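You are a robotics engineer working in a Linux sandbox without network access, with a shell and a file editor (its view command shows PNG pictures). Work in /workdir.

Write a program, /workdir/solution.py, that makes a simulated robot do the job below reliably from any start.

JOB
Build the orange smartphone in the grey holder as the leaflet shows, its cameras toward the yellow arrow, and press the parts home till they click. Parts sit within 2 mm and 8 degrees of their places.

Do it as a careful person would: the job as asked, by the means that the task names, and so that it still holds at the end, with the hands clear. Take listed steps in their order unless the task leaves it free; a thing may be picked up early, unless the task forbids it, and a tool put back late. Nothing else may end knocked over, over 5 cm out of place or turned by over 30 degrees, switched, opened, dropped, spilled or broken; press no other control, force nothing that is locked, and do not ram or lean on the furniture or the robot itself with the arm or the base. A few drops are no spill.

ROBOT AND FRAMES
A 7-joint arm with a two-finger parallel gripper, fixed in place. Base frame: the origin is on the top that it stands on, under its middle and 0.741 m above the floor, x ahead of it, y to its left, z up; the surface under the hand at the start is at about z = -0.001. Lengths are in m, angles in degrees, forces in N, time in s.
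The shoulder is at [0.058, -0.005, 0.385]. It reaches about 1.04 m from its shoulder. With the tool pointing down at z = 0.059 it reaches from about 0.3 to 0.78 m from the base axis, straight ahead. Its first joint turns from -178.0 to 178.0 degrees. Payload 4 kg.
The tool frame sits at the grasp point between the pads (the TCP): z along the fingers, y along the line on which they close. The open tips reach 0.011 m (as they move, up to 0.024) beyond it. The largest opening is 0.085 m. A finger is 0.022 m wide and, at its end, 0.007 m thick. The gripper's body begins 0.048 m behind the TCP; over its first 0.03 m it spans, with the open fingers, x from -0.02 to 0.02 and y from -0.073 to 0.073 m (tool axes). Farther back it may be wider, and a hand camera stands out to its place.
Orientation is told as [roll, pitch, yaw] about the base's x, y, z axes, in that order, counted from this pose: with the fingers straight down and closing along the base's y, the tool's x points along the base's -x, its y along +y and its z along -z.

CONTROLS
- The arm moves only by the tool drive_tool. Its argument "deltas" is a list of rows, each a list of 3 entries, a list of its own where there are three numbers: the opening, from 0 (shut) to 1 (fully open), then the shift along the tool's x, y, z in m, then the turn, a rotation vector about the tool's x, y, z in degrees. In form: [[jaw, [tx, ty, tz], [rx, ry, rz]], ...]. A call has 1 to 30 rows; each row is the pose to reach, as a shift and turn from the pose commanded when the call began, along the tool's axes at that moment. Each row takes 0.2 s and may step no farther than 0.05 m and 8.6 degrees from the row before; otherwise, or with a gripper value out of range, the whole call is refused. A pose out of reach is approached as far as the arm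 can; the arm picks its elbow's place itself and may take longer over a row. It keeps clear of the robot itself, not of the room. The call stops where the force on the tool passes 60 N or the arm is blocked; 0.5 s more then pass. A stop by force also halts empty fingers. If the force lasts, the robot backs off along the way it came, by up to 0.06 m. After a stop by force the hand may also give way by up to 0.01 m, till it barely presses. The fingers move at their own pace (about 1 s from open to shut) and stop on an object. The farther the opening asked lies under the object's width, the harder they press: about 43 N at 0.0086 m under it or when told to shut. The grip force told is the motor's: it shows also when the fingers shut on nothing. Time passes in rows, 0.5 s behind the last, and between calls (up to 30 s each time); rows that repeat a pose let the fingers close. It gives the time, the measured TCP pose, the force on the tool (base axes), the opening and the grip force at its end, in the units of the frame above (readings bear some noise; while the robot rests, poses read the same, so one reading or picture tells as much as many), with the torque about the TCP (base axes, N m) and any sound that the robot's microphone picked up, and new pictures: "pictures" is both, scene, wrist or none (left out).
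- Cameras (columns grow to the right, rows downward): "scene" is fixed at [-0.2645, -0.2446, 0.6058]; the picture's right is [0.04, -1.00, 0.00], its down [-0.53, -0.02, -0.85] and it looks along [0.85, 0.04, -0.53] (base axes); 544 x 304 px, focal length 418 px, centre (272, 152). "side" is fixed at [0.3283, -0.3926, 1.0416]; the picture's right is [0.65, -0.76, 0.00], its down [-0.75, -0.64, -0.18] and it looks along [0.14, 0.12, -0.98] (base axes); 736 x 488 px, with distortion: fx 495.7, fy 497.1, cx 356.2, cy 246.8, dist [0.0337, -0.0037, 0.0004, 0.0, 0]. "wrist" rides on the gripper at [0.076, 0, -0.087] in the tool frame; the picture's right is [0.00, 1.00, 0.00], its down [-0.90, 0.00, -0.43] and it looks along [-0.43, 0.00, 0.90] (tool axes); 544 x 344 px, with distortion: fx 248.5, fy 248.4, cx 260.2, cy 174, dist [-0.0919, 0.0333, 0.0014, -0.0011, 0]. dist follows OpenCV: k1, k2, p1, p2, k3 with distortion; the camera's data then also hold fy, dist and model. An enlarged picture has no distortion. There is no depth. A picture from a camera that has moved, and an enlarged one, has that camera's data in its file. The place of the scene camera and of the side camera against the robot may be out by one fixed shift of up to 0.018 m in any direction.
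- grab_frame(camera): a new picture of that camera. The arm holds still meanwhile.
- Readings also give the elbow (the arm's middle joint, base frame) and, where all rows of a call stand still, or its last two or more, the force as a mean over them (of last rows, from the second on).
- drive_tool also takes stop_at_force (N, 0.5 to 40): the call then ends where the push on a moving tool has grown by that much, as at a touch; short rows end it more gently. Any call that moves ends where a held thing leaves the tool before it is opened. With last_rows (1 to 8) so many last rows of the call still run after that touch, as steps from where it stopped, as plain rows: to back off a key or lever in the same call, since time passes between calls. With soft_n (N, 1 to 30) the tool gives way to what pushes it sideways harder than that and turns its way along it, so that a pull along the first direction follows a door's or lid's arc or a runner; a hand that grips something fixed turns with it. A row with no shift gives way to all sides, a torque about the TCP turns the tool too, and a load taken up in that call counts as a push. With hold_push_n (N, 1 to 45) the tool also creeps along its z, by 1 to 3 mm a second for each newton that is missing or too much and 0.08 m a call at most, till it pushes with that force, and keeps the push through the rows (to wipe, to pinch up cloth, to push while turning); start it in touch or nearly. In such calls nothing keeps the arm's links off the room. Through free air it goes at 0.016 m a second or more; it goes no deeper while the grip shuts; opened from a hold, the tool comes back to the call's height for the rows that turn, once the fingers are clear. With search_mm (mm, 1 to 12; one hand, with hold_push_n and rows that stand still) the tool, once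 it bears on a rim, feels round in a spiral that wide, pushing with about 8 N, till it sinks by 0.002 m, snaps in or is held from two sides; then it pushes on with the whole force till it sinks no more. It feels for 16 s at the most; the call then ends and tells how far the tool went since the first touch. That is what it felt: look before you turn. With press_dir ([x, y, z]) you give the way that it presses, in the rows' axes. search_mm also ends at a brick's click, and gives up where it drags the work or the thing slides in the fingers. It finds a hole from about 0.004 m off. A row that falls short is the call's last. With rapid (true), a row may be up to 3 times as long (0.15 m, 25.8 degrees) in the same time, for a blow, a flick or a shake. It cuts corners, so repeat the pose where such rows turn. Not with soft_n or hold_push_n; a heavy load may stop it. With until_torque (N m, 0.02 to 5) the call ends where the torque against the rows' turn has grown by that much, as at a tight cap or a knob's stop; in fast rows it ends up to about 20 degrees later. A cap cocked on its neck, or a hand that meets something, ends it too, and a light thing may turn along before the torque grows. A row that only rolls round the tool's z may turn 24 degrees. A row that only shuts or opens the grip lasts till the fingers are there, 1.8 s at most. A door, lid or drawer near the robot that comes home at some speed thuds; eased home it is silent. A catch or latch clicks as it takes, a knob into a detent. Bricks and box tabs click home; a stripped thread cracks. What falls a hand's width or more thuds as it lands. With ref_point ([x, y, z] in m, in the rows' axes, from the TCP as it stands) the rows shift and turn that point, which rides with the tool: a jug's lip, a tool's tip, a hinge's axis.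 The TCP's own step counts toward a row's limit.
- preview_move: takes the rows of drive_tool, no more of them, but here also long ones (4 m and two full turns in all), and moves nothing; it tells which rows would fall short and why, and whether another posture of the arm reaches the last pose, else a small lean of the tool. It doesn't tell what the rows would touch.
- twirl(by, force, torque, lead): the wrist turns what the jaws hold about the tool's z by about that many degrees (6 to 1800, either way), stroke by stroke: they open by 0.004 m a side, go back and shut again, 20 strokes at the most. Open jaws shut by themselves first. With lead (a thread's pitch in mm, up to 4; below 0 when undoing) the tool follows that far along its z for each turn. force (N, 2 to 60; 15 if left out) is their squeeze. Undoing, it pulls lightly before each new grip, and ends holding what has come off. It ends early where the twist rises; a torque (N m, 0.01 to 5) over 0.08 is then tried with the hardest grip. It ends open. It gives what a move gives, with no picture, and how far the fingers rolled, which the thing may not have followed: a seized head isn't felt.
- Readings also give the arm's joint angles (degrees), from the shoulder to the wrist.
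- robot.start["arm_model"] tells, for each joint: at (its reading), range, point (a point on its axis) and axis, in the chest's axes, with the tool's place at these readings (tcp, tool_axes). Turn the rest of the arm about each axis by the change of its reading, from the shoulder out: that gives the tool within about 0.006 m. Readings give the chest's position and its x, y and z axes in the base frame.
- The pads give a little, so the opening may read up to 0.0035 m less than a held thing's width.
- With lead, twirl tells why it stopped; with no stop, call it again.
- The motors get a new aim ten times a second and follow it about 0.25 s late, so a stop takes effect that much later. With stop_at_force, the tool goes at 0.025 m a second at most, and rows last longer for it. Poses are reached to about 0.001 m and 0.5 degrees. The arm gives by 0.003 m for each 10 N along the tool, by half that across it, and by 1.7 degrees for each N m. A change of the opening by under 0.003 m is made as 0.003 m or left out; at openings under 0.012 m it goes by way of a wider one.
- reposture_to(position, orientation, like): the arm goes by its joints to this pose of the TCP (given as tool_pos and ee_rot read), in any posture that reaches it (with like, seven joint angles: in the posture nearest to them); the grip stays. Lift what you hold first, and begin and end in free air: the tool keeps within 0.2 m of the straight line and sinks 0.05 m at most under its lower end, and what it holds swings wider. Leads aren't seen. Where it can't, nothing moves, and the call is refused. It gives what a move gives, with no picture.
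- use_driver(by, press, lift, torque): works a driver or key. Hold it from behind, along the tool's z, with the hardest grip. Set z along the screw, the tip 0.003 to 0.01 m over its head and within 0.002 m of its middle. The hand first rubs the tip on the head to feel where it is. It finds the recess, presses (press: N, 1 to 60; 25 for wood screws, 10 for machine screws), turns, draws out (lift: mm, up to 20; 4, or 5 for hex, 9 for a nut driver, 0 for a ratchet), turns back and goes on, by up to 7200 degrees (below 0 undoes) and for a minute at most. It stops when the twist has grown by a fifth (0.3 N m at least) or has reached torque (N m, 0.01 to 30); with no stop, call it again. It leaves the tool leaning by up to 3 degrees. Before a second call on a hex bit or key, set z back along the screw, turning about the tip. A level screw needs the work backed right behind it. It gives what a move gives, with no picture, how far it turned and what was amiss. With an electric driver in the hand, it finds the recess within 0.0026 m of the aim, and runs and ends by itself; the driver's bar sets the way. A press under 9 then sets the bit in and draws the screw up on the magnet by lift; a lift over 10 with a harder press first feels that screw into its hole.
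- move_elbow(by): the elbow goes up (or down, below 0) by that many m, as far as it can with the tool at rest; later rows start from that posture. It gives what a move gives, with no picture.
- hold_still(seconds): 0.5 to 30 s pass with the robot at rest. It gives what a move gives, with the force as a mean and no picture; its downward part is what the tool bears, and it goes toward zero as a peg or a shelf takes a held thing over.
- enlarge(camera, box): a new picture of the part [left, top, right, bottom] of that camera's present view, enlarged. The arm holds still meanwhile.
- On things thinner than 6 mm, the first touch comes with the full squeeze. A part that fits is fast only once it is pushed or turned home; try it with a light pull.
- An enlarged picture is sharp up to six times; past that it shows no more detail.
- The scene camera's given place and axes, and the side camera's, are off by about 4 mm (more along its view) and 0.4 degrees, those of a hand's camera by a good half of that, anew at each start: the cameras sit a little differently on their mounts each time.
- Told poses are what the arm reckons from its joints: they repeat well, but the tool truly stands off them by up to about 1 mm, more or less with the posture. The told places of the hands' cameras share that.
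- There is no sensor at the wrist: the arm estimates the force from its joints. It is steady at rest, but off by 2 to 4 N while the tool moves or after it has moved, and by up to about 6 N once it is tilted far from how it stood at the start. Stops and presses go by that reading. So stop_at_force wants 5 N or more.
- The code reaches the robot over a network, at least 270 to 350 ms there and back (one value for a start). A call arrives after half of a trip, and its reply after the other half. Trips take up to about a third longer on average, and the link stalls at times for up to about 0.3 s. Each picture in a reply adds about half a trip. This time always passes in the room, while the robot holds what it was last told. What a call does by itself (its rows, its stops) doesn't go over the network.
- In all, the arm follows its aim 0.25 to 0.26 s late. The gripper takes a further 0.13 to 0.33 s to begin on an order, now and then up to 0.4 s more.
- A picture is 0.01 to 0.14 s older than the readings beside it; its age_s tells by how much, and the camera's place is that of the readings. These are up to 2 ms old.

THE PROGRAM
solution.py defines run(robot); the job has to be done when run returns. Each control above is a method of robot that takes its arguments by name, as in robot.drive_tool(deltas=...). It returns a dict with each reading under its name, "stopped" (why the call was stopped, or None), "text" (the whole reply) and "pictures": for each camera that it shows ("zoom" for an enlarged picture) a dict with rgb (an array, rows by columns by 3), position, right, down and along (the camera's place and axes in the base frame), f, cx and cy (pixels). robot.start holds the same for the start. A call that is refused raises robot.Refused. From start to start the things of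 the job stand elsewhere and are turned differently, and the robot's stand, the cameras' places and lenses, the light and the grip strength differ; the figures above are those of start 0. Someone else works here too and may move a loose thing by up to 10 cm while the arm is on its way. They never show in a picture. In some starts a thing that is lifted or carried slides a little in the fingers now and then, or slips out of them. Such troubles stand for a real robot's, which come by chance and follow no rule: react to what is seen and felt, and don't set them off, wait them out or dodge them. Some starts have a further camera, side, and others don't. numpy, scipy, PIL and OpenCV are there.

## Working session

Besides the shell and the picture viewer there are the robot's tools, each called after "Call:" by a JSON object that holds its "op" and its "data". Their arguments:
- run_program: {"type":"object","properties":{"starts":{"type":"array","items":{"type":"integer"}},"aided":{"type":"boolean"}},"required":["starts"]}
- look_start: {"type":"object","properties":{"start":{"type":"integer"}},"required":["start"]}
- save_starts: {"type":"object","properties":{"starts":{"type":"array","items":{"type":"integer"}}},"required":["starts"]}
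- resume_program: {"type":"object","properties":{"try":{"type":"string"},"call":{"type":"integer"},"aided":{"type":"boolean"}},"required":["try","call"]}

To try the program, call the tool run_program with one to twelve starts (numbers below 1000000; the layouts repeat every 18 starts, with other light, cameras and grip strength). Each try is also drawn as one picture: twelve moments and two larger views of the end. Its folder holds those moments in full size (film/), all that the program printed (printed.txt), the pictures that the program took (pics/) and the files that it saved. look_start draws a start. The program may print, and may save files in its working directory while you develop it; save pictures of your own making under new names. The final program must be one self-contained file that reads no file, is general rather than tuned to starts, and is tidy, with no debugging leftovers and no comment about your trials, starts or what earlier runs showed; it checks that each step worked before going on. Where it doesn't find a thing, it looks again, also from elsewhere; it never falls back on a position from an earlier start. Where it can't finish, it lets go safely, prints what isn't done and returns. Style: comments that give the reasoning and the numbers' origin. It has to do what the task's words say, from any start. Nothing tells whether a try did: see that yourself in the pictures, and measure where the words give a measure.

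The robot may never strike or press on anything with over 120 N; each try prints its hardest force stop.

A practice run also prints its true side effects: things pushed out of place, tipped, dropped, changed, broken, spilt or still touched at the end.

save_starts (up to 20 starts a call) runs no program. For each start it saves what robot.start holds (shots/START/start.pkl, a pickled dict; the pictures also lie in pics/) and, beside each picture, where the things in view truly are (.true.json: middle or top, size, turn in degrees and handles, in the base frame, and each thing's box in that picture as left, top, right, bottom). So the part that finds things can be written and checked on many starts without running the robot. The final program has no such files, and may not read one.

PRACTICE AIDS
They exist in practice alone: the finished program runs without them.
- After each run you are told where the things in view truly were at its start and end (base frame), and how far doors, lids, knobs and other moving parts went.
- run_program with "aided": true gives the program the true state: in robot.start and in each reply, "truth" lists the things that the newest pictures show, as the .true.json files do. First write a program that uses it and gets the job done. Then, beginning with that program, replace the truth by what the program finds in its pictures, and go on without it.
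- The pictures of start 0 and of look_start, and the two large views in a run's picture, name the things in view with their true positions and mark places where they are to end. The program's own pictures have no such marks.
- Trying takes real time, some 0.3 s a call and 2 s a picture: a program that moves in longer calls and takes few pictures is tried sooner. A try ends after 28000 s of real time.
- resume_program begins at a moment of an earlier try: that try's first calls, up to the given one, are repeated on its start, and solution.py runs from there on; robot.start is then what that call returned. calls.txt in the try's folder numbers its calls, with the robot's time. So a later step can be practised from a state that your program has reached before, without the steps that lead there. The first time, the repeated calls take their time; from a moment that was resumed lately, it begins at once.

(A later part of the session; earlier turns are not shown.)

```bash
cd /workdir && cat src/1_geometry.py src/2_kit.py
```

```text
"""Builds the orange smartphone in its holder, in the leaflet's order.

Lengths are in mm and angles in degrees; poses are 4 x 4 matrices in the base frame.
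"""
import contextlib
import copy
import functools
import itertools
from dataclasses import dataclass

import cv2
import numpy as np
from scipy.ndimage import binary_fill_holes
from scipy.spatial.transform import Rotation


class Trouble(Exception):
    """A step did not work out."""


# ------------------------------------------------------------------ geometry

DOWN = np.diag([-1.0, 1.0, -1.0, 1.0])  # the tool's axes at roll = pitch = yaw = 0
inv = np.linalg.inv
norm = np.linalg.norm


def pose(place=(0, 0, 0), turn=(0, 0, 0)):
    T = np.eye(4)
    T[:3, :3] = cv2.Rodrigues(np.radians(np.asarray(turn, float)))[0]
    T[:3, 3] = place
    return T


def level(x=0.0, y=0.0, z=0.0, yaw=0.0):
    return pose((x, y, z), (0, 0, yaw))


def carry(T, points):
    return np.asarray(points) @ T[:3, :3].T + T[:3, 3]


def turn_of(T):
    return Rotation.from_matrix(T[:3, :3]).as_rotvec(degrees=True)


def yaw_of(T):
    return np.degrees(np.arctan2(-T[0, 1], T[1, 1]))


def tilt_of(T):
    return np.degrees(np.arccos(min(1.0, abs(T[2, 2]))))


def flattened(T):
    return level(*T[:3, 3], yaw_of(T))


def wrap(angle, period=360.0):
    return (angle + period / 2) % period - period / 2


def apart(A, B):
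    """Distance between two poses as seen from above."""
    return norm(A[:2, 3] - B[:2, 3])


# ------------------------------------------------------------------- the kit
# Sizes, patterns and colours are measured on enlarged pictures of the kit. A model's
# origin is the middle of its underside; +y is the end that goes toward the arrow.

STEEL, WHITE, BLACK, SLATE = (150, 150, 148), (185, 185, 180), (45, 45, 48), (100, 103, 112)
GOLD, COPPER, RED, ORANGE = (175, 138, 48), (170, 98, 52), (165, 45, 42), (195, 72, 42)
GREEN, BLUE, LENS = (45, 108, 62), (40, 62, 120), (45, 55, 105)


@dataclass
class Face:
    """A level rounded rectangle of one colour.

    Where a wall has the colour of the face above it, the edge that shows is the wall's
    foot. `near` and `far` give that height for the sides toward and away from the camera.
    """
    colour: tuple
    w: float
    h: float
    z: float
    r: float = 0.0
    x: float = 0.0
    y: float = 0.0
    near: float = None
    far: float = None
    exact: bool = True  # whether the outline is true to the thing

    def depth(self, points):
        """How far points lie inside the outline (negative outside)."""
        d = abs(points[..., :2] - (self.x, self.y)) - (self.w / 2 - self.r, self.h / 2 - self.r)
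        return self.r - norm(np.maximum(d, 0), axis=-1) - np.minimum(d.max(-1), 0)

    def outline(self, step):
        """Rows of x, y, outward normal, near height and far height along the outline."""
        a, b, rows = self.w / 2 - self.r, self.h / 2 - self.r, []

        def spread(half):
            n = int(np.ceil(2 * half / step)) if half > 0.35 else 0
            return ((np.arange(n) + 0.5) * 2 / max(n, 1) - 1) * half

        for s in (1, -1):
            rows += [(u, s * self.h / 2, 0, s) for u in spread(a)]
            rows += [(s * self.w / 2, u, s, 0) for u in spread(b)]
        if self.r > 1.2 or not rows:
            n = 4 * int(np.ceil(2 * self.r / step))
            for t in (np.arange(n) + 0.5) * 2 * np.pi / n:
                c, s = np.cos(t), np.sin(t)
                rows.append((np.sign(c) * a + self.r * c, np.sign(s) * b + self.r * s, c, s))
        heights = [self.z if z is None else z for z in (self.near, self.far)]
        return np.array([(x + self.x, y + self.y, nx, ny, *heights) for x, y, nx, ny in rows])


def disc(colour, d, z, **more):
    return Face(colour, d, d, z, d / 2, **more)


def grid(colour, w, h, z, xs, ys, **more):
    return [Face(colour, w, h, z, x=x, y=y, **more) for x in xs for y in ys]


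class Model:
    """How a thing looks from above: faces painted one over the other."""

    def __init__(self, name, height, folds, faces, rim=True, behind=None, legs=0.0):
        self.name, self.faces, self.height, self.behind = name, faces, height, behind
        self.legs = legs  # a bracket is a thin plate on two legs of this height, at its ends along x
        self.folds = folds  # it looks the same after 1/folds of a turn; 0 if it is round
        self.size = np.array([2 * max(abs(f.x) + f.w / 2 for f in faces),
                              2 * max(abs(f.y) + f.h / 2 for f in faces)])
        self.colours = np.array([f.colour for f in faces] + [behind or BLACK], float)
        outlines = [f.outline(np.sqrt(self.size.prod()) / 40 + 0.4) for f in faces if f.exact]
        edges = np.vstack(outlines)
        inner, outer = (self.face_at(edges[:, :2] + s * edges[:, 2:4]) for s in (-0.1, 0.1))
        step = self.colours[outer] - self.colours[inner]
        keep = np.where(outer < 0, rim, step.any(1))
        # The colour step across an edge is known, except at the rim, where anything may lie behind.
        # Metal brightens and darkens with the light, so of a small step only the change of hue counts.
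        step -= step.mean(1, keepdims=True) * (abs(step.mean(1, keepdims=True)) < 40)
        known = ((outer >= 0) | bool(behind)) & (norm(step, axis=1) > 10)
        step *= (known / np.maximum(norm(step, axis=1), 1))[:, None]
        self.edges, self.steps = edges[keep], step[keep]
        self.widths = np.repeat([min(f.w, f.h) for f in faces if f.exact], [len(o) for o in outlines])[keep]
        # Points away from all edges, with the face that each lies on, for comparing colours.
        points = (np.random.default_rng(0).random((300, 2)) - 0.5) * self.size
        index, clear = self.face_at(points), np.min([abs(f.depth(points)) for f in faces], 0)
        keep = (index >= 0) & (clear > 0.2 + self.size.min() / 100)
        self.patches = np.c_[points, self.height_at(points)][keep], index[keep]

    @functools.lru_cache(maxsize=None)
    def blurred(self, blur):
        """The colours at the patches when details are smeared over `blur` mm."""
        points, own = self.patches
        index = self.face_at(points[:, None, :2] + blur * np.random.default_rng(0).normal(size=(24, 2)))
        return self.colours[np.where(index < 0, own[:, None], index)].mean(1)

    def overturned(self):
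        """The plain shapes that a fallen part may show: on its back and, if it is stout, on a side."""
        body, (w, h), t = self.faces[0], self.size, self.height
        folds = 2 if self.folds == 1 else self.folds
        back = Face(body.colour, w, h, t - self.legs - 0.3, body.r, near=body.near if t > 5 else None)
        return [Model(self.name, t, folds, [back], behind=self.behind, legs=self.legs)] + [
            Model(self.name, high, 2, [Face(body.colour, long - 0.6, t, high - 0.4)])
            for long, high in {(w, h), (h, w)} if high < 4.5 * t]

    def face_at(self, points):
        index = np.full(points.shape[:-1], -1)
        for k, face in enumerate(self.faces):
            index[face.depth(points) > 0] = k
        return index

    def height_at(self, points):
        return np.array([face.z for face in self.faces] + [-np.inf])[self.face_at(points)]

    def corners(self, margin=0.0):
        x, y = self.size / 2 + margin
        return np.array(list(itertools.product((-x, x), (-y, y), (0, self.height))))

    def box(self, T, margin=0.0):
        corners = self.corners(margin)
        return T, corners[0], corners[-1]


FLOOR, RIM = 2.4, 3.8  # heights of the frame's pocket floors and of the walls between them

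JACK = Model("headphone jack", 4.2, 2, [
    Face(GREEN, 7, 14, 4.0, 0.8), *grid(GOLD, 1.5, 2.2, 4.2, (-2, 2), (-4, 0, 4))])
EARPIECE = Model("earpiece", 3.4, 2, [Face(STEEL, 15, 9, 3.1, 0.8), Face(BLACK, 12, 6, 3.4, 1.5)])
FRONT_CAMERA = Model("front camera", 4.0, 4, [
    Face(GOLD, 9, 9, 3.7, 0.8), disc(BLACK, 6.4, 4), disc(LENS, 1.4, 4)])
REAR_CAMERA = Model("rear camera", 5.0, 4, [
    Face(STEEL, 12, 12, 4.6, 0.8), disc(BLACK, 9.4, 5), disc(LENS, 2, 5)])
MOTOR = Model("vibration motor", 3.4, 0, [disc(STEEL, 9.9, 3.1), disc(RED, 8, 3.4)])
CARD_READER = Model("memory card reader", 3.2, 2, [
    Face(STEEL, 11, 14, 2.9, 0.8), *grid(GOLD, 0.8, 8, 3.2, np.arange(-3.5, 4, 1.4), (0,))])
SIM_READER = Model("sim reader", 3.2, 2, [
    Face(STEEL, 11, 24, 2.9, 0.8), *grid(BLACK, 2, 4, 3.2, (-2.4, 2.4), (-7, 0, 7))])
SPEAKER = Model("loudspeaker", 4.2, 2, [
    Face(BLACK, 19, 15, 3.9, 1.5, near=0.5), Face(SLATE, 14, 10, 4.2, 2)])
PORT_BOARD = Model("charging port board", 4.2, 1, [
    Face(GREEN, 28, 15, 1.5, 1, near=0.8), Face(STEEL, 8.8, 7, 4.2, 0.8, 2.6, -4, exact=False),
    Face(BLACK, 8, 3.4, 2.6, 0, -8, 3.7, near=1.6),
    *[Face(STEEL, 0.8, 1.5, 1.6, x=x, y=y) for x, y in ((-2.67, 5.5), (4.9, 5.25), (-9.87, -1.15))],
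    *[Face(STEEL, 1.5, 0.8, 1.6, x=x, y=y) for x, y in ((5.33, 3.52), (-9.24, 0.52), (-6.97, -5.69), (-5.67, 0))]])
MAIN_BOARD = Model("main board", 2.6, 1, [
    Face(BLUE, 50, 22, 2.6, 1), Face(WHITE, 3.8, 13.2, 2.6, x=21.6),
    Face(GOLD, 14.55, 16.55, 1.6, 0.8, 11, near=2.6), Face(BLUE, 12.5, 14.5, 1.6, 0.5, 11),
    Face(GOLD, 24.55, 16.55, 1.6, 0.8, -10.5, near=2.6), Face(BLUE, 22.5, 14.5, 1.6, 0.5, -10.5),
    Face(BLACK, 8, 9, 1.6, x=11), Face(BLACK, 11, 11, 1.6, x=-13), Face(BLACK, 5, 7, 1.6, x=-3.5, y=2)])
SMALL_SHIELD = Model("small shield", 2.8, 2, [
    Face(COPPER, 14, 16, 2.5, 0.6), *grid(BLACK, 1, 1, 2.8, (-3.5, 3.5), (-4, 0, 4), r=0.5)])
LARGE_SHIELD = Model("large shield", 2.8, 2, [
    Face(STEEL, 24, 16, 2.5, 0.6), *grid(BLACK, 1, 1, 2.8, (-6, 6), (-4, 0, 4), r=0.5)])
BATTERY = Model("battery", 4.6, 1, [
    Face(BLACK, 40, 57, 4.2, 1.5, near=0.5), Face(WHITE, 38, 49, 4.6, 0.5, y=-3),
    Face(COPPER, 38, 5.6, 4.6, y=24.9)], rim=False)  # its black rim does not show on the frame
WIDE_BRACKET = Model("wide bracket", 4.8, 2, [
    Face(BLACK, 53.2, 21, 4.6, near=3.8), Face(SLATE, 40, 14, 4.8)], legs=3.6)
NARROW_BRACKET = Model("narrow bracket", 4.2, 2, [
    Face(WHITE, 52.6, 14, 4.0), *grid(GOLD, 40, 1.4, 4.2, (0,), (-3, 3))], legs=3.0)
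COVER = Model("orange cover", 7.8, 1, [
    Face(ORANGE, 59, 126, 7.8, 8, near=0), disc(GOLD, 8, 6.8, y=26),
    disc(BLACK, 10, 7.1, x=-18, y=51)], behind=SLATE)  # all else is less orange
COVER_PATCH = Model("patch of the cover", 7.8, 0, [disc(ORANGE, 7, 7.8)])
SENSOR = Model("fingerprint sensor", 2.8, 0, [disc(STEEL, 11.8, 2.5), disc(WHITE, 10, 2.8, exact=False)])
# In some light the sensor's steel is as bright as its white face. Only the edge between them tells its top from its back.
SENSOR_FACE = Model("sensor's face", 2.8, 0, [disc(STEEL, 11.8, 2.5), disc(WHITE, 10, 2.8)], rim=False)
GLASS = Model("camera glass", 2.8, 4, [
    Face(STEEL, 15, 15, 2.5, 1.5), Face(BLACK, 13, 13, 2.8, 1), disc(LENS, 7, 2.8)])

# The middles of the frame's pockets, which are 0.3 mm wider all round than their parts.
POCKETS = {JACK: (22, 50), EARPIECE: (-2, 53), FRONT_CAMERA: (12, 53), REAR_CAMERA: (-18, 51),
           MOTOR: (21, -32), CARD_READER: (21, -16), SIM_READER: (21, 6), SPEAKER: (15, -50),
           PORT_BOARD: (-10.5, -50), MAIN_BOARD: (0, 31.5), BATTERY: (-6.5, -10.5)}
FRAME = Model("frame", RIM, 1, [
    Face(STEEL, 59, 126, FLOOR, 8), Face(BLACK, 56.4, 123.4, RIM, 6.7, near=FLOOR),
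    *[Face(STEEL, *(part.size + 0.6), FLOOR, 0 if part.folds else 5.3, x, y, near=RIM)
      for part, (x, y) in POCKETS.items()]], rim=False)  # its shiny rim shows several edges

# The holder's bed carries the frame. The arrow is drawn as a disc inside its triangle.
PLATE, BED = 10.2, 24.0
SCREW_HEADS = grid(WHITE, 7.6, 7.6, PLATE + 1, (-42.5, 42.5), (-79, 79), r=3.8)
HOLDER = Model("holder", BED, 1, [
    Face(SLATE, 101, 174, PLATE, 6, near=0), Face(BLACK, 45, 134, BED, near=PLATE),
    *grid(BLACK, 67, 16, BED + 3, (0,), (-59, 59), near=PLATE), *SCREW_HEADS,
    disc(GOLD, 13, BED, y=75, exact=False)])
HOLDER_BOXES = [((-50.5, -87, 0), (50.5, 87, PLATE + 1)), ((-22.5, -67, 0), (22.5, 87, BED))] + [
    ((x - 5.5, y - 8, 0), (x + 5.5, y + 8, BED + 3.9)) for x in (-28, 28) for y in (-59, 59)]

# The sides of the two shut fingers as the wrist camera sees them, with the slit between the pads.
FINGERS = Model("fingers", 0, 2, [Face(SLATE, 11.2, 33.8, 0), Face(BLACK, 1.6, 33.8, 0)])


@dataclass(eq=False)
class Step:
    """A part, what it goes onto, and its seat there."""
    part: Model
    base: Model
    seat: np.ndarray
    proud: float = 0.0  # how far a catch holds it above its seat until it is pressed; 0 if it drops in
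    hover: float = 1.95  # the height above the seat at which it is lined up and let go, clear of the pocket's walls
    lowered: bool = False  # whether it is lowered from there between walls
    entry: tuple = (0, 0, 4.5)  # where it comes in from


def pocket(part, proud=0.0, **more):
    return Step(part, FRAME, level(*POCKETS[part], FLOOR), proud, **more)


# The leaflet's steps 2 to 12, one to a line. Within a line, the order leaves room for the fingers.
STEPS = [
    Step(FRAME, HOLDER, level(z=BED), hover=6.5, lowered=True),
    pocket(JACK), pocket(EARPIECE),
    pocket(FRONT_CAMERA, 1.4), pocket(REAR_CAMERA, 1.4),
    pocket(MOTOR), pocket(CARD_READER), pocket(SIM_READER),
    pocket(SPEAKER), pocket(PORT_BOARD, 1.4),
    pocket(MAIN_BOARD, 1.4, entry=(0, -1.4, 0)),  # from above it would catch the jack, 0.5 mm away
    Step(LARGE_SHIELD, MAIN_BOARD, level(-10.5, 0, 1.8), 1.2), Step(SMALL_SHIELD, MAIN_BOARD, level(11, 0, 1.8), 1.2),
    pocket(BATTERY, 1.4, hover=4.8),  # its catch takes hold 3 mm up, and a held battery would then shake the frame
    Step(WIDE_BRACKET, FRAME, level(0, 31.5, RIM), 1.2), Step(NARROW_BRACKET, FRAME, level(0, -50, RIM), 1.2),
    Step(COVER, FRAME, level(z=FLOOR), 1.4, hover=7.5, lowered=True),
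    Step(SENSOR, COVER, level(0, 26, 6.8), 1.0), Step(GLASS, COVER, level(-18, 51, 6.8), 1.0)]
```

```bash
cd /workdir && cat src/3_vision.py src/4_arm.py
```

```text
# -------------------------------------------------------------------- vision


def told_pose(picture):
    T = pose(np.array(picture["position"]) * 1000)
    T[:3, :3] = Rotation.from_matrix(np.transpose([picture[k] for k in ("right", "down", "along")])).as_matrix()
    return T


class View:
    """An undistorted picture, its camera's pose, and boxes (pose, low, high) that hide things in it."""

    def __init__(self, picture, T=None, boxes=()):
        rgb, self.f = np.ascontiguousarray(picture["rgb"]), picture["f"]
        self.centre = np.array([picture["cx"], picture["cy"]]) - 0.5
        if picture.get("dist") is not None:
            K = np.array([[self.f, 0, self.centre[0]], [0, self.f, self.centre[1]], [0, 0, 1]])
            lens = K.copy()
            lens[1, 1] = picture.get("fy", self.f)
            rgb = cv2.undistort(rgb, lens, np.array(picture["dist"], float), None, K)
        self.rgb = cv2.GaussianBlur(rgb.astype(np.float32), (0, 0), 0.7)
        self.shape = np.array(rgb.shape[1::-1])
        self.T = told_pose(picture) if T is None else T
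        self.boxes = list(boxes)

    def behind(self, boxes):
        """The same view with more things in the way."""
        view = copy.copy(self)
        view.boxes = self.boxes + boxes
        return view

    def pixels(self, points):
        q = (points - self.T[:3, 3]) @ self.T[:3, :3]
        return self.centre + self.f * q[..., :2] / np.maximum(q[..., 2:], 1)

    def sample(self, pixels):
        return cv2.remap(self.rgb, np.clip(pixels, -9, 9999).astype(np.float32), None, cv2.INTER_CUBIC,
                         borderMode=cv2.BORDER_REPLICATE)

    def slide(self, T, z):
        """Moves a pose along the line of sight to the height z."""
        ray = T[:3, 3] - self.T[:3, 3]
        return pose(ray * (z - T[2, 3]) / ray[2]) @ T

    def grain(self, point):
        """The size of a pixel at a point."""
        return max((point - self.T[:3, 3]) @ self.T[:3, 2], 1) / self.f

    def shows(self, points):
        pixels = self.pixels(points)
        seen = ((pixels > 3) & (pixels < self.shape - 4)).all(-1)
        for T, low, high in self.boxes:
            eye = carry(inv(T), self.T[:3, 3])
            ray = carry(inv(T), points) - eye + 1e-9
            a, b = (low - eye) / ray, (high - eye) / ray
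            enter, leave = np.minimum(a, b).max(-1), np.maximum(a, b).min(-1)
            seen &= (enter > leave) | (enter > 1) | (leave < 0)
        return seen


def edges_of(model, T, eye):
    """The model's edge points and normals, in its own axes, as they show from `eye`."""
    e = model.edges
    toward = ((carry(inv(T), eye)[:2] - e[:, :2]) * e[:, 2:4]).sum(1) > 0
    return np.c_[e[:, :2], np.where(toward, e[:, 4], e[:, 5])], np.c_[e[:, 2:4], np.zeros(len(e))]


class Match:
    """The picture's edges within `reach` pixels of where a model at T would have them."""

    def __init__(self, view, model, T, reach):
        points, normals = edges_of(model, T, view.T[:3, 3])
        seen = view.shows(carry(T, points)) & (model.widths > 3 * view.grain(T[:3, 3]))
        self.count, self.points, self.across = seen.sum(), points[seen], np.zeros((0, 2))
        self.found = self.weight = self.skew = np.zeros(0)
        known, side = model.steps[seen].any(1), np.argmax(np.c_[normals, -normals][seen], 1)
        # Many things have a like outline, so the pattern inside has to agree as well; if there is none, every side.
        self.kinds = (known, ~known) if model.steps.any() else [side == k for k in set(side)]
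        if not self.count:
            return
        normals, steps = normals[seen], model.steps[seen]
        at = view.pixels(carry(T, self.points))
        along = view.pixels(carry(T, self.points + 0.1 * np.cross(normals, (0, 0, 1)))) - at
        along /= norm(along, axis=1)[:, None]
        across = along[:, ::-1] * (1, -1)
        outward = view.pixels(carry(T, self.points + 0.1 * normals)) - at
        self.across = across * np.sign((outward * across).sum(1))[:, None]
        s = np.arange(-reach - 1.5, reach + 1.6, 0.5)
        line = at[:, None] + s[:, None] * self.across[:, None]
        left, middle, right = (view.sample(line + k * along[:, None]) for k in (-1.2, 0, 1.2))
        profile = (left + middle + right) / 3
        slope, s = profile[:, 4:] - profile[:, :-4], s[3:-3]
        power = np.where(known[:, None], (slope * steps[:, None]).sum(2), norm(slope, axis=2))
        before, here, after = power[:, :-2], power[:, 1:-1], power[:, 2:]
        peaks = np.where((here >= before) & (here >= after) & (here > 6), here, 0)  # grain stays under 6
        best = np.arange(self.count), np.argmax(np.sqrt(peaks) * np.exp(-0.5 * (s / reach) ** 2), 1)
        a, b, c = before[best], here[best], after[best]
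        offset = s[best[1]] + np.clip(0.25 * (a - c) / np.minimum(a - 2 * b + c, -1e-6), -0.25, 0.25)
        self.found = (at * self.across).sum(1) + offset
        # In a mesh or in print there is some edge everywhere, but it seldom runs the right way.
        self.skew = norm((right - left)[:, 3:-3][best], axis=1) / np.maximum(norm(slope[:, 1:-1][best], axis=1), 6)
        self.skew *= np.minimum(model.widths[seen] / view.grain(T[:3, 3]) / 10, 1)  # small shapes look rounded
        # Rims are bevelled and catch the light, so printed edges count for more.
        self.weight = (peaks[best] > 0) * np.where(known, 1.0, 0.25)

    def misses(self, view, T):
        return (view.pixels(carry(T, self.points)) * self.across).sum(1) - self.found


def reaches(views, T, off):
    """How many pixels to look for edges, round by round, if a pose is right to about `off` mm."""
    return np.geomspace(np.clip(off / min(view.grain(T[:3, 3]) for view in views), 3, 24), 2, 4)


def adjust(sights, spread, rounds):
    """Robust least squares on edges.

    sights(x) lists (view, model, pose) for the unknowns x, which lie within about `spread`
    of zero. Returns x and, for each sight, the share of its visible edges that agree.
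    """
    x, stiffness = np.zeros(len(spread)), 1 / np.square(spread)
    for reach in rounds:
        matches = [Match(*sight, reach) for sight in sights(x)]

        def misses(values):
            return np.concatenate([m.misses(view, T) for m, (view, _, T) in zip(matches, sights(values))])

        r, weight = misses(x), np.concatenate([m.weight for m in matches])
        J = np.stack([(misses(x + e) - r) * 1e3 for e in 1e-3 * np.eye(len(x))], 1)
        d = np.zeros(len(x))
        for k in range(6):
            w = weight / (1 + ((r + J @ d) / max(0.7, reach / (1 + k))) ** 2) ** 2 / 0.4 ** 2
            d = -np.linalg.solve((J.T * w) @ J + np.diag(stiffness), (J.T * w) @ r + stiffness * x)
        x += d
    shares = []
    for m, (view, _, T) in zip(matches, sights(x)):
        slack = 1 + np.where(m.weight < 1, 0.2, 0.03) / view.grain(T[:3, 3])
        agree = (m.weight > 0) & (m.skew < 0.6) & (abs(m.misses(view, T)) < slack)
        worst = sorted(agree[kind].mean() for kind in m.kinds if kind.sum() >= 4)[:2]
        shares.append(np.sqrt(worst[0] * worst[-1]) if worst else 0.0)
    return x, shares


def fit(model, views, T, spread, off=0.8):
    """Refines a pose that is right to about `off` mm; returns it and the least share of agreeing edges."""
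    def sights(x):
        moved = T @ pose(x[:3], x[3:6])
        # Each further picture's told place is good to 0.15 mm against the first one's.
        shifts = np.vstack([np.zeros(3), x[6:].reshape(-1, 3)])
        return [(view, model, pose(shift) @ moved) for view, shift in zip(views, shifts)]

    x, shares = adjust(sights, [*spread] + [0.15] * (3 * len(views) - 3), reaches(views, T, off))
    return T @ pose(x[:3], x[3:6]), min(shares)


def hue(rgb):
    """Colour without brightness, and brightness, both on a log scale."""
    logs = np.log(np.maximum(rgb, 0) + 15)
    return logs - logs.mean(-1, keepdims=True), logs.mean(-1)


def likeness(view, model, T):
    """How well the colours inside the outline agree with the model's, from 0 to 1."""
    points, index = model.patches
    points = carry(T, points)
    seen = view.shows(points)
    if seen.mean() < 0.25:
        return 0.0
    index = index[seen]
    tint, light = hue(view.sample(view.pixels(points[seen])[None])[0])
    tint0, light0 = hue(model.blurred(round(1.2 * view.grain(T[:3, 3]), 1))[seen])
    weight = 1 / np.sqrt(np.bincount(index)[index])
    gain = np.clip(np.average(light - light0, weights=weight), -0.7, 0.6)  # from deep shade to glare
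    miss = (norm(tint - tint0, axis=1) / (0.25 + 0.3 * norm(tint0, axis=1))) ** 4 + ((light - light0 - gain) / 0.55) ** 4
    return np.average(1 / (1 + miss), weights=weight)


@dataclass
class Sighting:
    score: float
    T: np.ndarray
    shape: Model

    def seen_in(self, view):
        """The score, less the share of the thing that is out of sight."""
        return self.score * view.shows(carry(self.T, self.shape.patches[0])).mean()


def lattice(T, n, cell, z=0.0):
    """A square grid of points that reaches n cells from a pose's origin."""
    ticks = np.arange(-n, n + 1) * cell
    return carry(T, np.dstack([*np.meshgrid(ticks, ticks), np.full((len(ticks),) * 2, z)]))


def laid_flat(view, points, cell):
    """The picture laid onto a grid of points, on a log scale."""
    over = int(np.clip(round(cell / view.grain(points.mean((0, 1)))), 1, 3))
    flat = view.sample(cv2.resize(view.pixels(points), None, fx=over, fy=over))
    flat = cv2.resize(flat, points.shape[1::-1], interpolation=cv2.INTER_AREA)
    return cv2.GaussianBlur(np.log(np.maximum(flat, 0) + 25), (0, 0), 0.6)


def edge_directions(view, points, cell):
    """The doubled direction of the picture's edges at a grid of points."""
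    flat = laid_flat(view, points, cell)
    gx, gy = (cv2.Sobel(flat, -1, *order, scale=1 / 8) for order in ((1, 0), (0, 1)))
    xx, yy, xy = (gx * gx).sum(2), (gy * gy).sum(2), (gx * gy).sum(2)
    return (np.dstack([xx - yy, 2 * xy]) * (view.shows(points) / (xx + yy + 0.06 ** 2))[..., None]).astype(np.float32)


def spot(view, model, guess, radius, swing=180.0, spread=(2, 2, 0.5, 0.1, 0.1, 5)):
    """Sightings of a model within `radius` and `swing` of a guess, in the guess's plane, best first.

    Edge directions propose places whatever lies behind; fitted edges and colours then score them.
    A wide search is made on a coarse grid first.
    """
    eye, top, coarse = view.T[:3, 3], np.median(model.edges[:, 5]), radius > 30
    size = np.sqrt(model.size.prod())
    cell = max(size / 30 + 0.4 if coarse else size / 45, 0.25, 0.8 * view.grain(guess[:3, 3]))
    half = int(norm(model.size) / 2 / cell) + 3
    n = int(radius / cell) + half
    ticks = np.arange(-n, n + 1) * cell
    field = edge_directions(view, lattice(guess, n, cell, top), cell)
    swing = min(swing, 180 / model.folds) if model.folds else 0
    yaws = np.linspace(-swing, swing, 2 * int(np.radians(swing) * half / 1.7 + 1) + 1) if swing > 3 else [0]
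    scores = []
    for yaw in yaws:
        turn = level(yaw=yaw)
        edge, normal = (carry(turn, v[model.widths > 2 * cell]) for v in edges_of(model, guess @ turn, eye))
        ray = carry(inv(guess), eye) - edge
        edge = edge + ray * (top - edge[:, 2:]) / ray[:, 2:]
        column, row = np.clip(np.round(edge[:, :2] / cell).astype(int) + half, 0, 2 * half).T
        pattern = np.zeros((2 * half + 1, 2 * half + 1, 2), np.float32)
        np.add.at(pattern, (row, column), np.c_[normal[:, 0] ** 2 - normal[:, 1] ** 2, 2 * normal[:, 0] * normal[:, 1]])
        scores.append(cv2.matchTemplate(field, pattern / len(edge), cv2.TM_CCORR))
    scores = np.array(scores)
    best, ranked = scores.max(0), []
    peaks = np.argwhere((best > 0.15) & (best == cv2.dilate(best, np.ones((5, 5)))))
    for r, c in sorted(peaks, key=lambda peak: -best[tuple(peak)])[:25]:
        # Edges hardly tell a thing from itself turned end for end; its colours do.
        for reverse in (0, 180) if swing == 180 else (0,):
            T = guess @ level(ticks[c + half], ticks[r + half], 0, yaws[scores[:, r, c].argmax()] + reverse)
            ranked.append(Sighting(best[r, c] * likeness(view, model, T), T, model))
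    sightings = []
    for candidate in sorted(ranked, key=lambda s: -s.score)[:3]:
        if candidate.score > 0.08 and coarse:
            sightings += spot(view, model, candidate.T, min(3 * cell, 30), 8, spread)[:1]
        elif candidate.score > 0.08 and not any(s.score > 0.9 for s in sightings):
            T, share = fit(model, [view], candidate.T, spread, 2 * cell)
            sightings.append(Sighting(share * likeness(view, model, T), T, model))
    return sorted(sightings, key=lambda s: -s.score)


def blobs(view, part, middle, half):
    """Poses of patches that stand out from what is round them and could be the part, seen from any side."""
    cell = max(part.size.min() / 15, 1)
    points = lattice(middle, int(half / cell), cell)
    flat = np.clip((laid_flat(view, points, cell) - 3.1) * 100, 0, 255).astype(np.uint8)
    odd = (norm(flat - cv2.medianBlur(flat, 45).astype(float), axis=2) > 45) & view.shows(points)
    odd = cv2.morphologyEx(odd.astype(np.uint8), cv2.MORPH_OPEN, np.ones((3, 3)))  # drops thin shadows
    _, _, sizes, centres = cv2.connectedComponentsWithStats(odd)
    return [pose(points[round(row), round(column)] - middle[:3, 3]) @ middle
            for (column, row), area in zip(centres[1:], sizes[1:, cv2.CC_STAT_AREA] * cell ** 2)
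            if 0.7 * part.size.min() * part.height < area < 3 * part.size.prod()]


def shows_face(view, part, T):
    """The cover and the sensor look alike from both sides, but for a hole and a fine ring."""
    if part is COVER:
        hole = T @ level(*POCKETS[REAR_CAMERA])
        return view.shows(carry(hole, COVER_PATCH.corners())).all() and likeness(view, COVER_PATCH, hole) < 0.5
    return part is not SENSOR or fit(SENSOR_FACE, [view], T, (1, 1, 2, 0.1, 0.1, 0.1))[1] > 0.4


def on_side(view, part, shape, T):
    """The pose of a part that stands on a side: it faces the camera if its pattern shows, and else away."""
    if carry(inv(T), view.T[:3, 3])[1] < 0:
        T = T @ level(yaw=180)
    upright = pose((0, -part.height / 2, shape.height / 2), (-90, 0, 0)) @ level(yaw=90 * (shape.height != part.size[1]))
    facing = any(s.score > 0.4 for half in (0, 180) for s in spot(view, part, T @ upright @ level(yaw=half), 3, 0))
    return T @ level(yaw=180 * (not facing)) @ upright

# ------------------------------------------------------------------- the arm

OPEN, PAD = 85.0, 11.0  # the widest opening, and half a finger's width
GIVE = 2.3  # N for each mm that the hand is sent on past a touch


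def fingertip(opening):
    """How far the tips reach beyond the TCP; they swing on links 57.5 mm long, and give when pressed together."""
    return np.sqrt(57.5 ** 2 - (opening / 2 - 5.5) ** 2) - 33.4 - 0.3 * (opening < 1)


def line(A, B, step=40.0, turn=8.0):
    """Poses from A (left out) to B, one for each row."""
    shift, turning = B[:3, 3] - A[:3, 3], turn_of(inv(A) @ B)
    n = int(max(norm(shift) / step, norm(turning) / turn)) + 1
    return [pose(shift * k / n) @ A @ pose(turn=turning * k / n) for k in range(1, n + 1)]


def raised(T, by):
    return level(z=by) @ T


class Arm:
    """Moves the tool and takes pictures with the wrist camera."""

    def __init__(self, robot):
        self.robot, self.jaw, self.clicks = robot, OPEN, 0
        start = robot.start
        self.read(start)
        self.lens = start["pictures"]["wrist"]
        self.mount = inv(self.T) @ told_pose(self.lens)
        joints = (np.array(start["arm_model"]["point"]) @ start["chest axes"] + start["chest position"]) * 1000
        self.shoulder = np.append(joints[0, :2], joints[1, 2])
        self.links = norm(np.diff([joints[1], joints[3], joints[5], self.T[:3, 3]], axis=0), axis=1)
        upper, fore, _ = self.links
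        # The wrist's distance from the shoulder with the elbow almost folded, and almost straight.
        bends = np.radians([start["arm_model"]["range"][3][1] - 1, 16])
        self.spans = np.sqrt(upper ** 2 + fore ** 2 + 2 * upper * fore * np.cos(bends))

    def read(self, reply):
        self.T = pose(np.array(reply["tool_pos"]) * 1000)
        self.T[:3, :3] = Rotation.from_euler("xyz", reply["ee_rot"], degrees=True).as_matrix() @ DOWN[:3, :3]
        self.opening, self.stopped = reply["opening"] * 1000, reply["stopped"]
        self.joints, self.force = np.array(reply["joint angles"]), np.array(reply["contact_force"])
        heard = str(reply.get("heard"))
        self.clicks += heard.count("snap") + heard.count("click") - heard.count("pop")  # a catch pops as it lets go

    def command(self, control, may_stop=False, **arguments):
        try:
            self.read(getattr(self.robot, control)(**arguments))
        except self.robot.Refused as refusal:
            raise Trouble(f"the robot refused: {refusal}") from refusal
        if self.stopped and not may_stop:
            raise Trouble(f"the arm {self.stopped}")

    def holds(self):
        return self.opening > self.jaw + 1.2

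    def wrist(self, T):
        return carry(T, (0, 0, -self.links[2])) - self.shoulder

    def heading(self, T):
        """The yaw at which the last joint is in the middle of its range (the camera faces outward)."""
        x, y, _ = self.wrist(T)
        return np.degrees(np.arctan2(y, x)) + 180

    def twist(self, T):
        return wrap(yaw_of(T) - self.heading(T))

    def leeway(self, T):
        """How far a pose is within reach."""
        span = norm(self.wrist(T))
        return min(span - self.spans[0], self.spans[1] - span)

    def bend(self, T):
        """How far the wrist is bent in a pose, with the elbow up."""
        (upper, fore, _), wrist = self.links, self.wrist(T)
        span = norm(wrist)
        slope = np.arcsin(wrist[2] / span) - np.arccos(min((span ** 2 + fore ** 2 - upper ** 2) / (2 * span * fore), 1))
        return np.degrees(np.arccos(np.append(wrist[:2] / norm(wrist[:2]) * np.cos(slope), np.sin(slope)) @ T[:3, 2]))

    def within_reach(self, T):
        wrist = self.wrist(T)
        radius = np.clip(norm(wrist[:2]), *np.sqrt(np.maximum(self.spans ** 2 - wrist[2] ** 2, 0)))
        return level(*wrist[:2] * (radius / norm(wrist[:2]) - 1)) @ T

    def upright(self, x, y, z, twist=0.0):
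        return level(x, y, z, self.heading(level(x, y) @ DOWN) + twist) @ DOWN

    def drive(self, poses, rest=3, **options):
        """Rows count from the measured pose, so that a call that fell short does not mislead the next.

        The arm lags behind its aim, so the last pose is held for `rest` more rows before it is read.
        """
        steps = [inv(self.T) @ T for T in poses + poses[-1:] * rest]
        rows = [[self.jaw / OPEN, (S[:3, 3] / 1000).tolist(), turn_of(S).tolist()] for S in steps]
        self.command("drive_tool", bool(options), deltas=rows, **options)

    def is_at(self, T, slack):
        miss = inv(self.T) @ T
        return norm(miss[:3, 3]) < slack and norm(turn_of(miss)) < slack / 2

    def follow(self, poses):
        """Drives along a path through free air; returns whether the arm kept to it."""
        for k in range(0, len(poses), 25):
            path = [self.T] + line(self.T, poses[k], 48, 8.5) + poses[k + 1:k + 25]
            self.drive(path[1:])
            if norm(self.force) > 13:  # twice what the estimate may be off by
                back = path[np.argmin([norm((T - self.T)[:3, 3]) for T in path[1:]])::-1][:4]
                self.drive(line(self.T, back[0]) + back[1:])
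                raise Trouble("the hand met something")
            if not self.is_at(path[-1], 12):
                return False
        return True

    def move(self, T, step=40.0):
        for _ in range(3):
            self.follow(line(self.T, T, step))
            if self.is_at(T, 2.5):
                return
        raise Trouble("the arm does not get to its aim")

    def rise(self, by):
        self.drive(line(self.T, raised(self.T, by), 10))

    def grip(self, opening):
        self.jaw = float(np.clip(opening, 0, OPEN))
        self.drive([self.T], rest=0)

    def travel(self, goal, height):
        """Goes up, across at `height` and down to the goal, turning the way that the last joint allows."""
        A, B = (self.within_reach(raised(T, max(height - T[2, 3], 0))) for T in (self.T, goal))
        wound = self.joints[4] + self.joints[6]
        twist = wound + wrap(self.twist(A) - wound)
        turning = self.heading(B) - self.heading(A) + self.twist(B) - twist
        leans = [turn_of(level(yaw=-yaw_of(T)) @ T @ DOWN) for T in (A, B)]
        change = leans[1] - leans[0]
        way = np.linspace(0, 1, int(max(apart(A, B) / 30, (abs(turning) + min(norm(change), 15)) / 8)) + 2)
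        shares = [(t, t) for t in way]
        if norm(change) > 15:  # a leaning hand sweeps wide, so the way is made at the least lean
            least = np.clip(-leans[0] @ change / (change @ change), 0, 1)
            lean = np.linspace(0, 1, int(norm(change) / 6) + 2)
            shares = [(0, s) for s in lean[lean < least]] + [(t, least) for t in way] + [(1, s) for s in lean[lean > least]]
        across = [self.within_reach(level(*A[:3, 3] * (1 - t) + B[:3, 3] * t, yaw_of(A) + turning * t)
                                    @ pose(turn=leans[0] * (1 - s) + leans[1] * s) @ DOWN) for t, s in shares]
        path = [T for ends in zip([self.T, A] + across, [A] + across) for T in line(*ends, turn=8.4)]
        # The elbow and the wrist drift round over many moves; they are put back while the hand is empty.
        if not self.follow(path) or not self.holds() and (abs(self.joints[2]) > 40 or abs(self.joints[4]) > 100):
            self.reposture(self.within_reach(raised(B, 50)))
        if not self.is_at(goal, 2.5):
            self.move(goal)

    def reposture(self, T):
        if self.T[2, 3] < T[2, 3] - 5:
            self.follow(line(self.T, self.within_reach(raised(self.T, T[2, 3] - self.T[2, 3]))))
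        angles = Rotation.from_matrix((T @ DOWN)[:3, :3]).as_euler("xyz", degrees=True)
        with contextlib.suppress(self.robot.Refused):  # the posture that the arm has may still do
            self.read(self.robot.reposture_to(position=(T[:3, 3] / 1000).tolist(), orientation=angles.tolist(),
                                              like=[self.heading(T) - 180, 45, 0, 95, 0, 40, self.twist(T)]))

    def jog(self, goal, points, slack, entry=(0, 0, 0)):
        """One try at bringing points that ride with the tool within `slack` (x, y, z) of their goal.

        The arm ignores steps under a millimetre, and after a larger one it lands some 0.25 mm long
        or short. So it backs out along `entry`, steps to and fro along each axis that is still off,
        and comes back. Returns whether it had to.
        """
        here = carry(self.T, points)
        misses = carry(goal, points) - here
        move, middle = misses.mean(0), here.mean(0)
        off = abs(move) > slack
        askew = (abs(misses - move) > np.maximum(slack, 0.2)).any()
        if not (askew or off.any()):
            return False
        move *= off * np.where(abs(move) > 0.9, 1, 0.7)  # small misses are partly chance
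        there = pose(middle + move, askew * 0.8 * turn_of(goal @ inv(self.T))) @ pose(-middle) @ self.T
        if askew or off[:2].any():
            outside = pose(entry) @ there
            aside = pose(1.6 * off) @ outside @ level(yaw=1.2 * askew)
            path = [outside] * bool(np.any(entry)) + line(pose(entry) @ self.T, aside) + [aside, outside, outside]
        else:
            path = [raised(there, 1.6)] * 2
        self.drive(path + [there])
        return True

    def settle(self, goal, points, slack, entry=(0, 0, 0)):
        for k in range(12):
            if not self.jog(goal, points, np.multiply(slack, 1 + k / 10), entry):
                return

    def touch(self, depth, force=6.0):
        """Sinks slowly until something bears; returns whether it did."""
        self.drive(line(self.T, raised(self.T, -depth), max(1.0, depth / 29)), rest=0, stop_at_force=force)
        return bool(self.stopped)

    def fingers(self):
        """Boxes round the pads, their backs and their links."""
        half, tip, boxes = self.opening / 2, fingertip(self.opening), []
        for T in (self.T, self.T @ level(yaw=180)):
            boxes += [(T, np.array([-12, half - 0.2, tip - 40]), np.array([12, half + 8, tip + 0.5])),
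                      (T, np.array([-9, half + 6, tip - 40]), np.array([9, half + 17, tip - 4])),
                      (T, np.array([-20, max(half - 6, min(half, 9)), -80]), np.array([20, half + 50, tip - 38]))]
        return boxes

    def look(self, points=None):
        """A picture of the given points, as large as it gets, or of the whole view."""
        camera, size = self.T @ self.mount, np.array(self.lens["rgb"].shape[1::-1])
        low, high = np.zeros(2), size
        if points is not None:
            q = carry(inv(camera), points)
            pixels = (self.lens["cx"], self.lens["cy"]) + self.lens["f"] * q[:, :2] / np.maximum(q[:, 2:], 1)
            low, high = np.clip([pixels.min(0), pixels.max(0)], 0, size)
        extent = size * max(((high - low) / size).max(), 1 / 6)
        corner = np.clip((low + high - extent) / 2, 0, size - extent)
        reply = self.robot.enlarge(camera="wrist", box=[int(v) for v in (*corner, *(corner + extent))])
        return View(reply["pictures"]["zoom"], camera, self.fingers())
```

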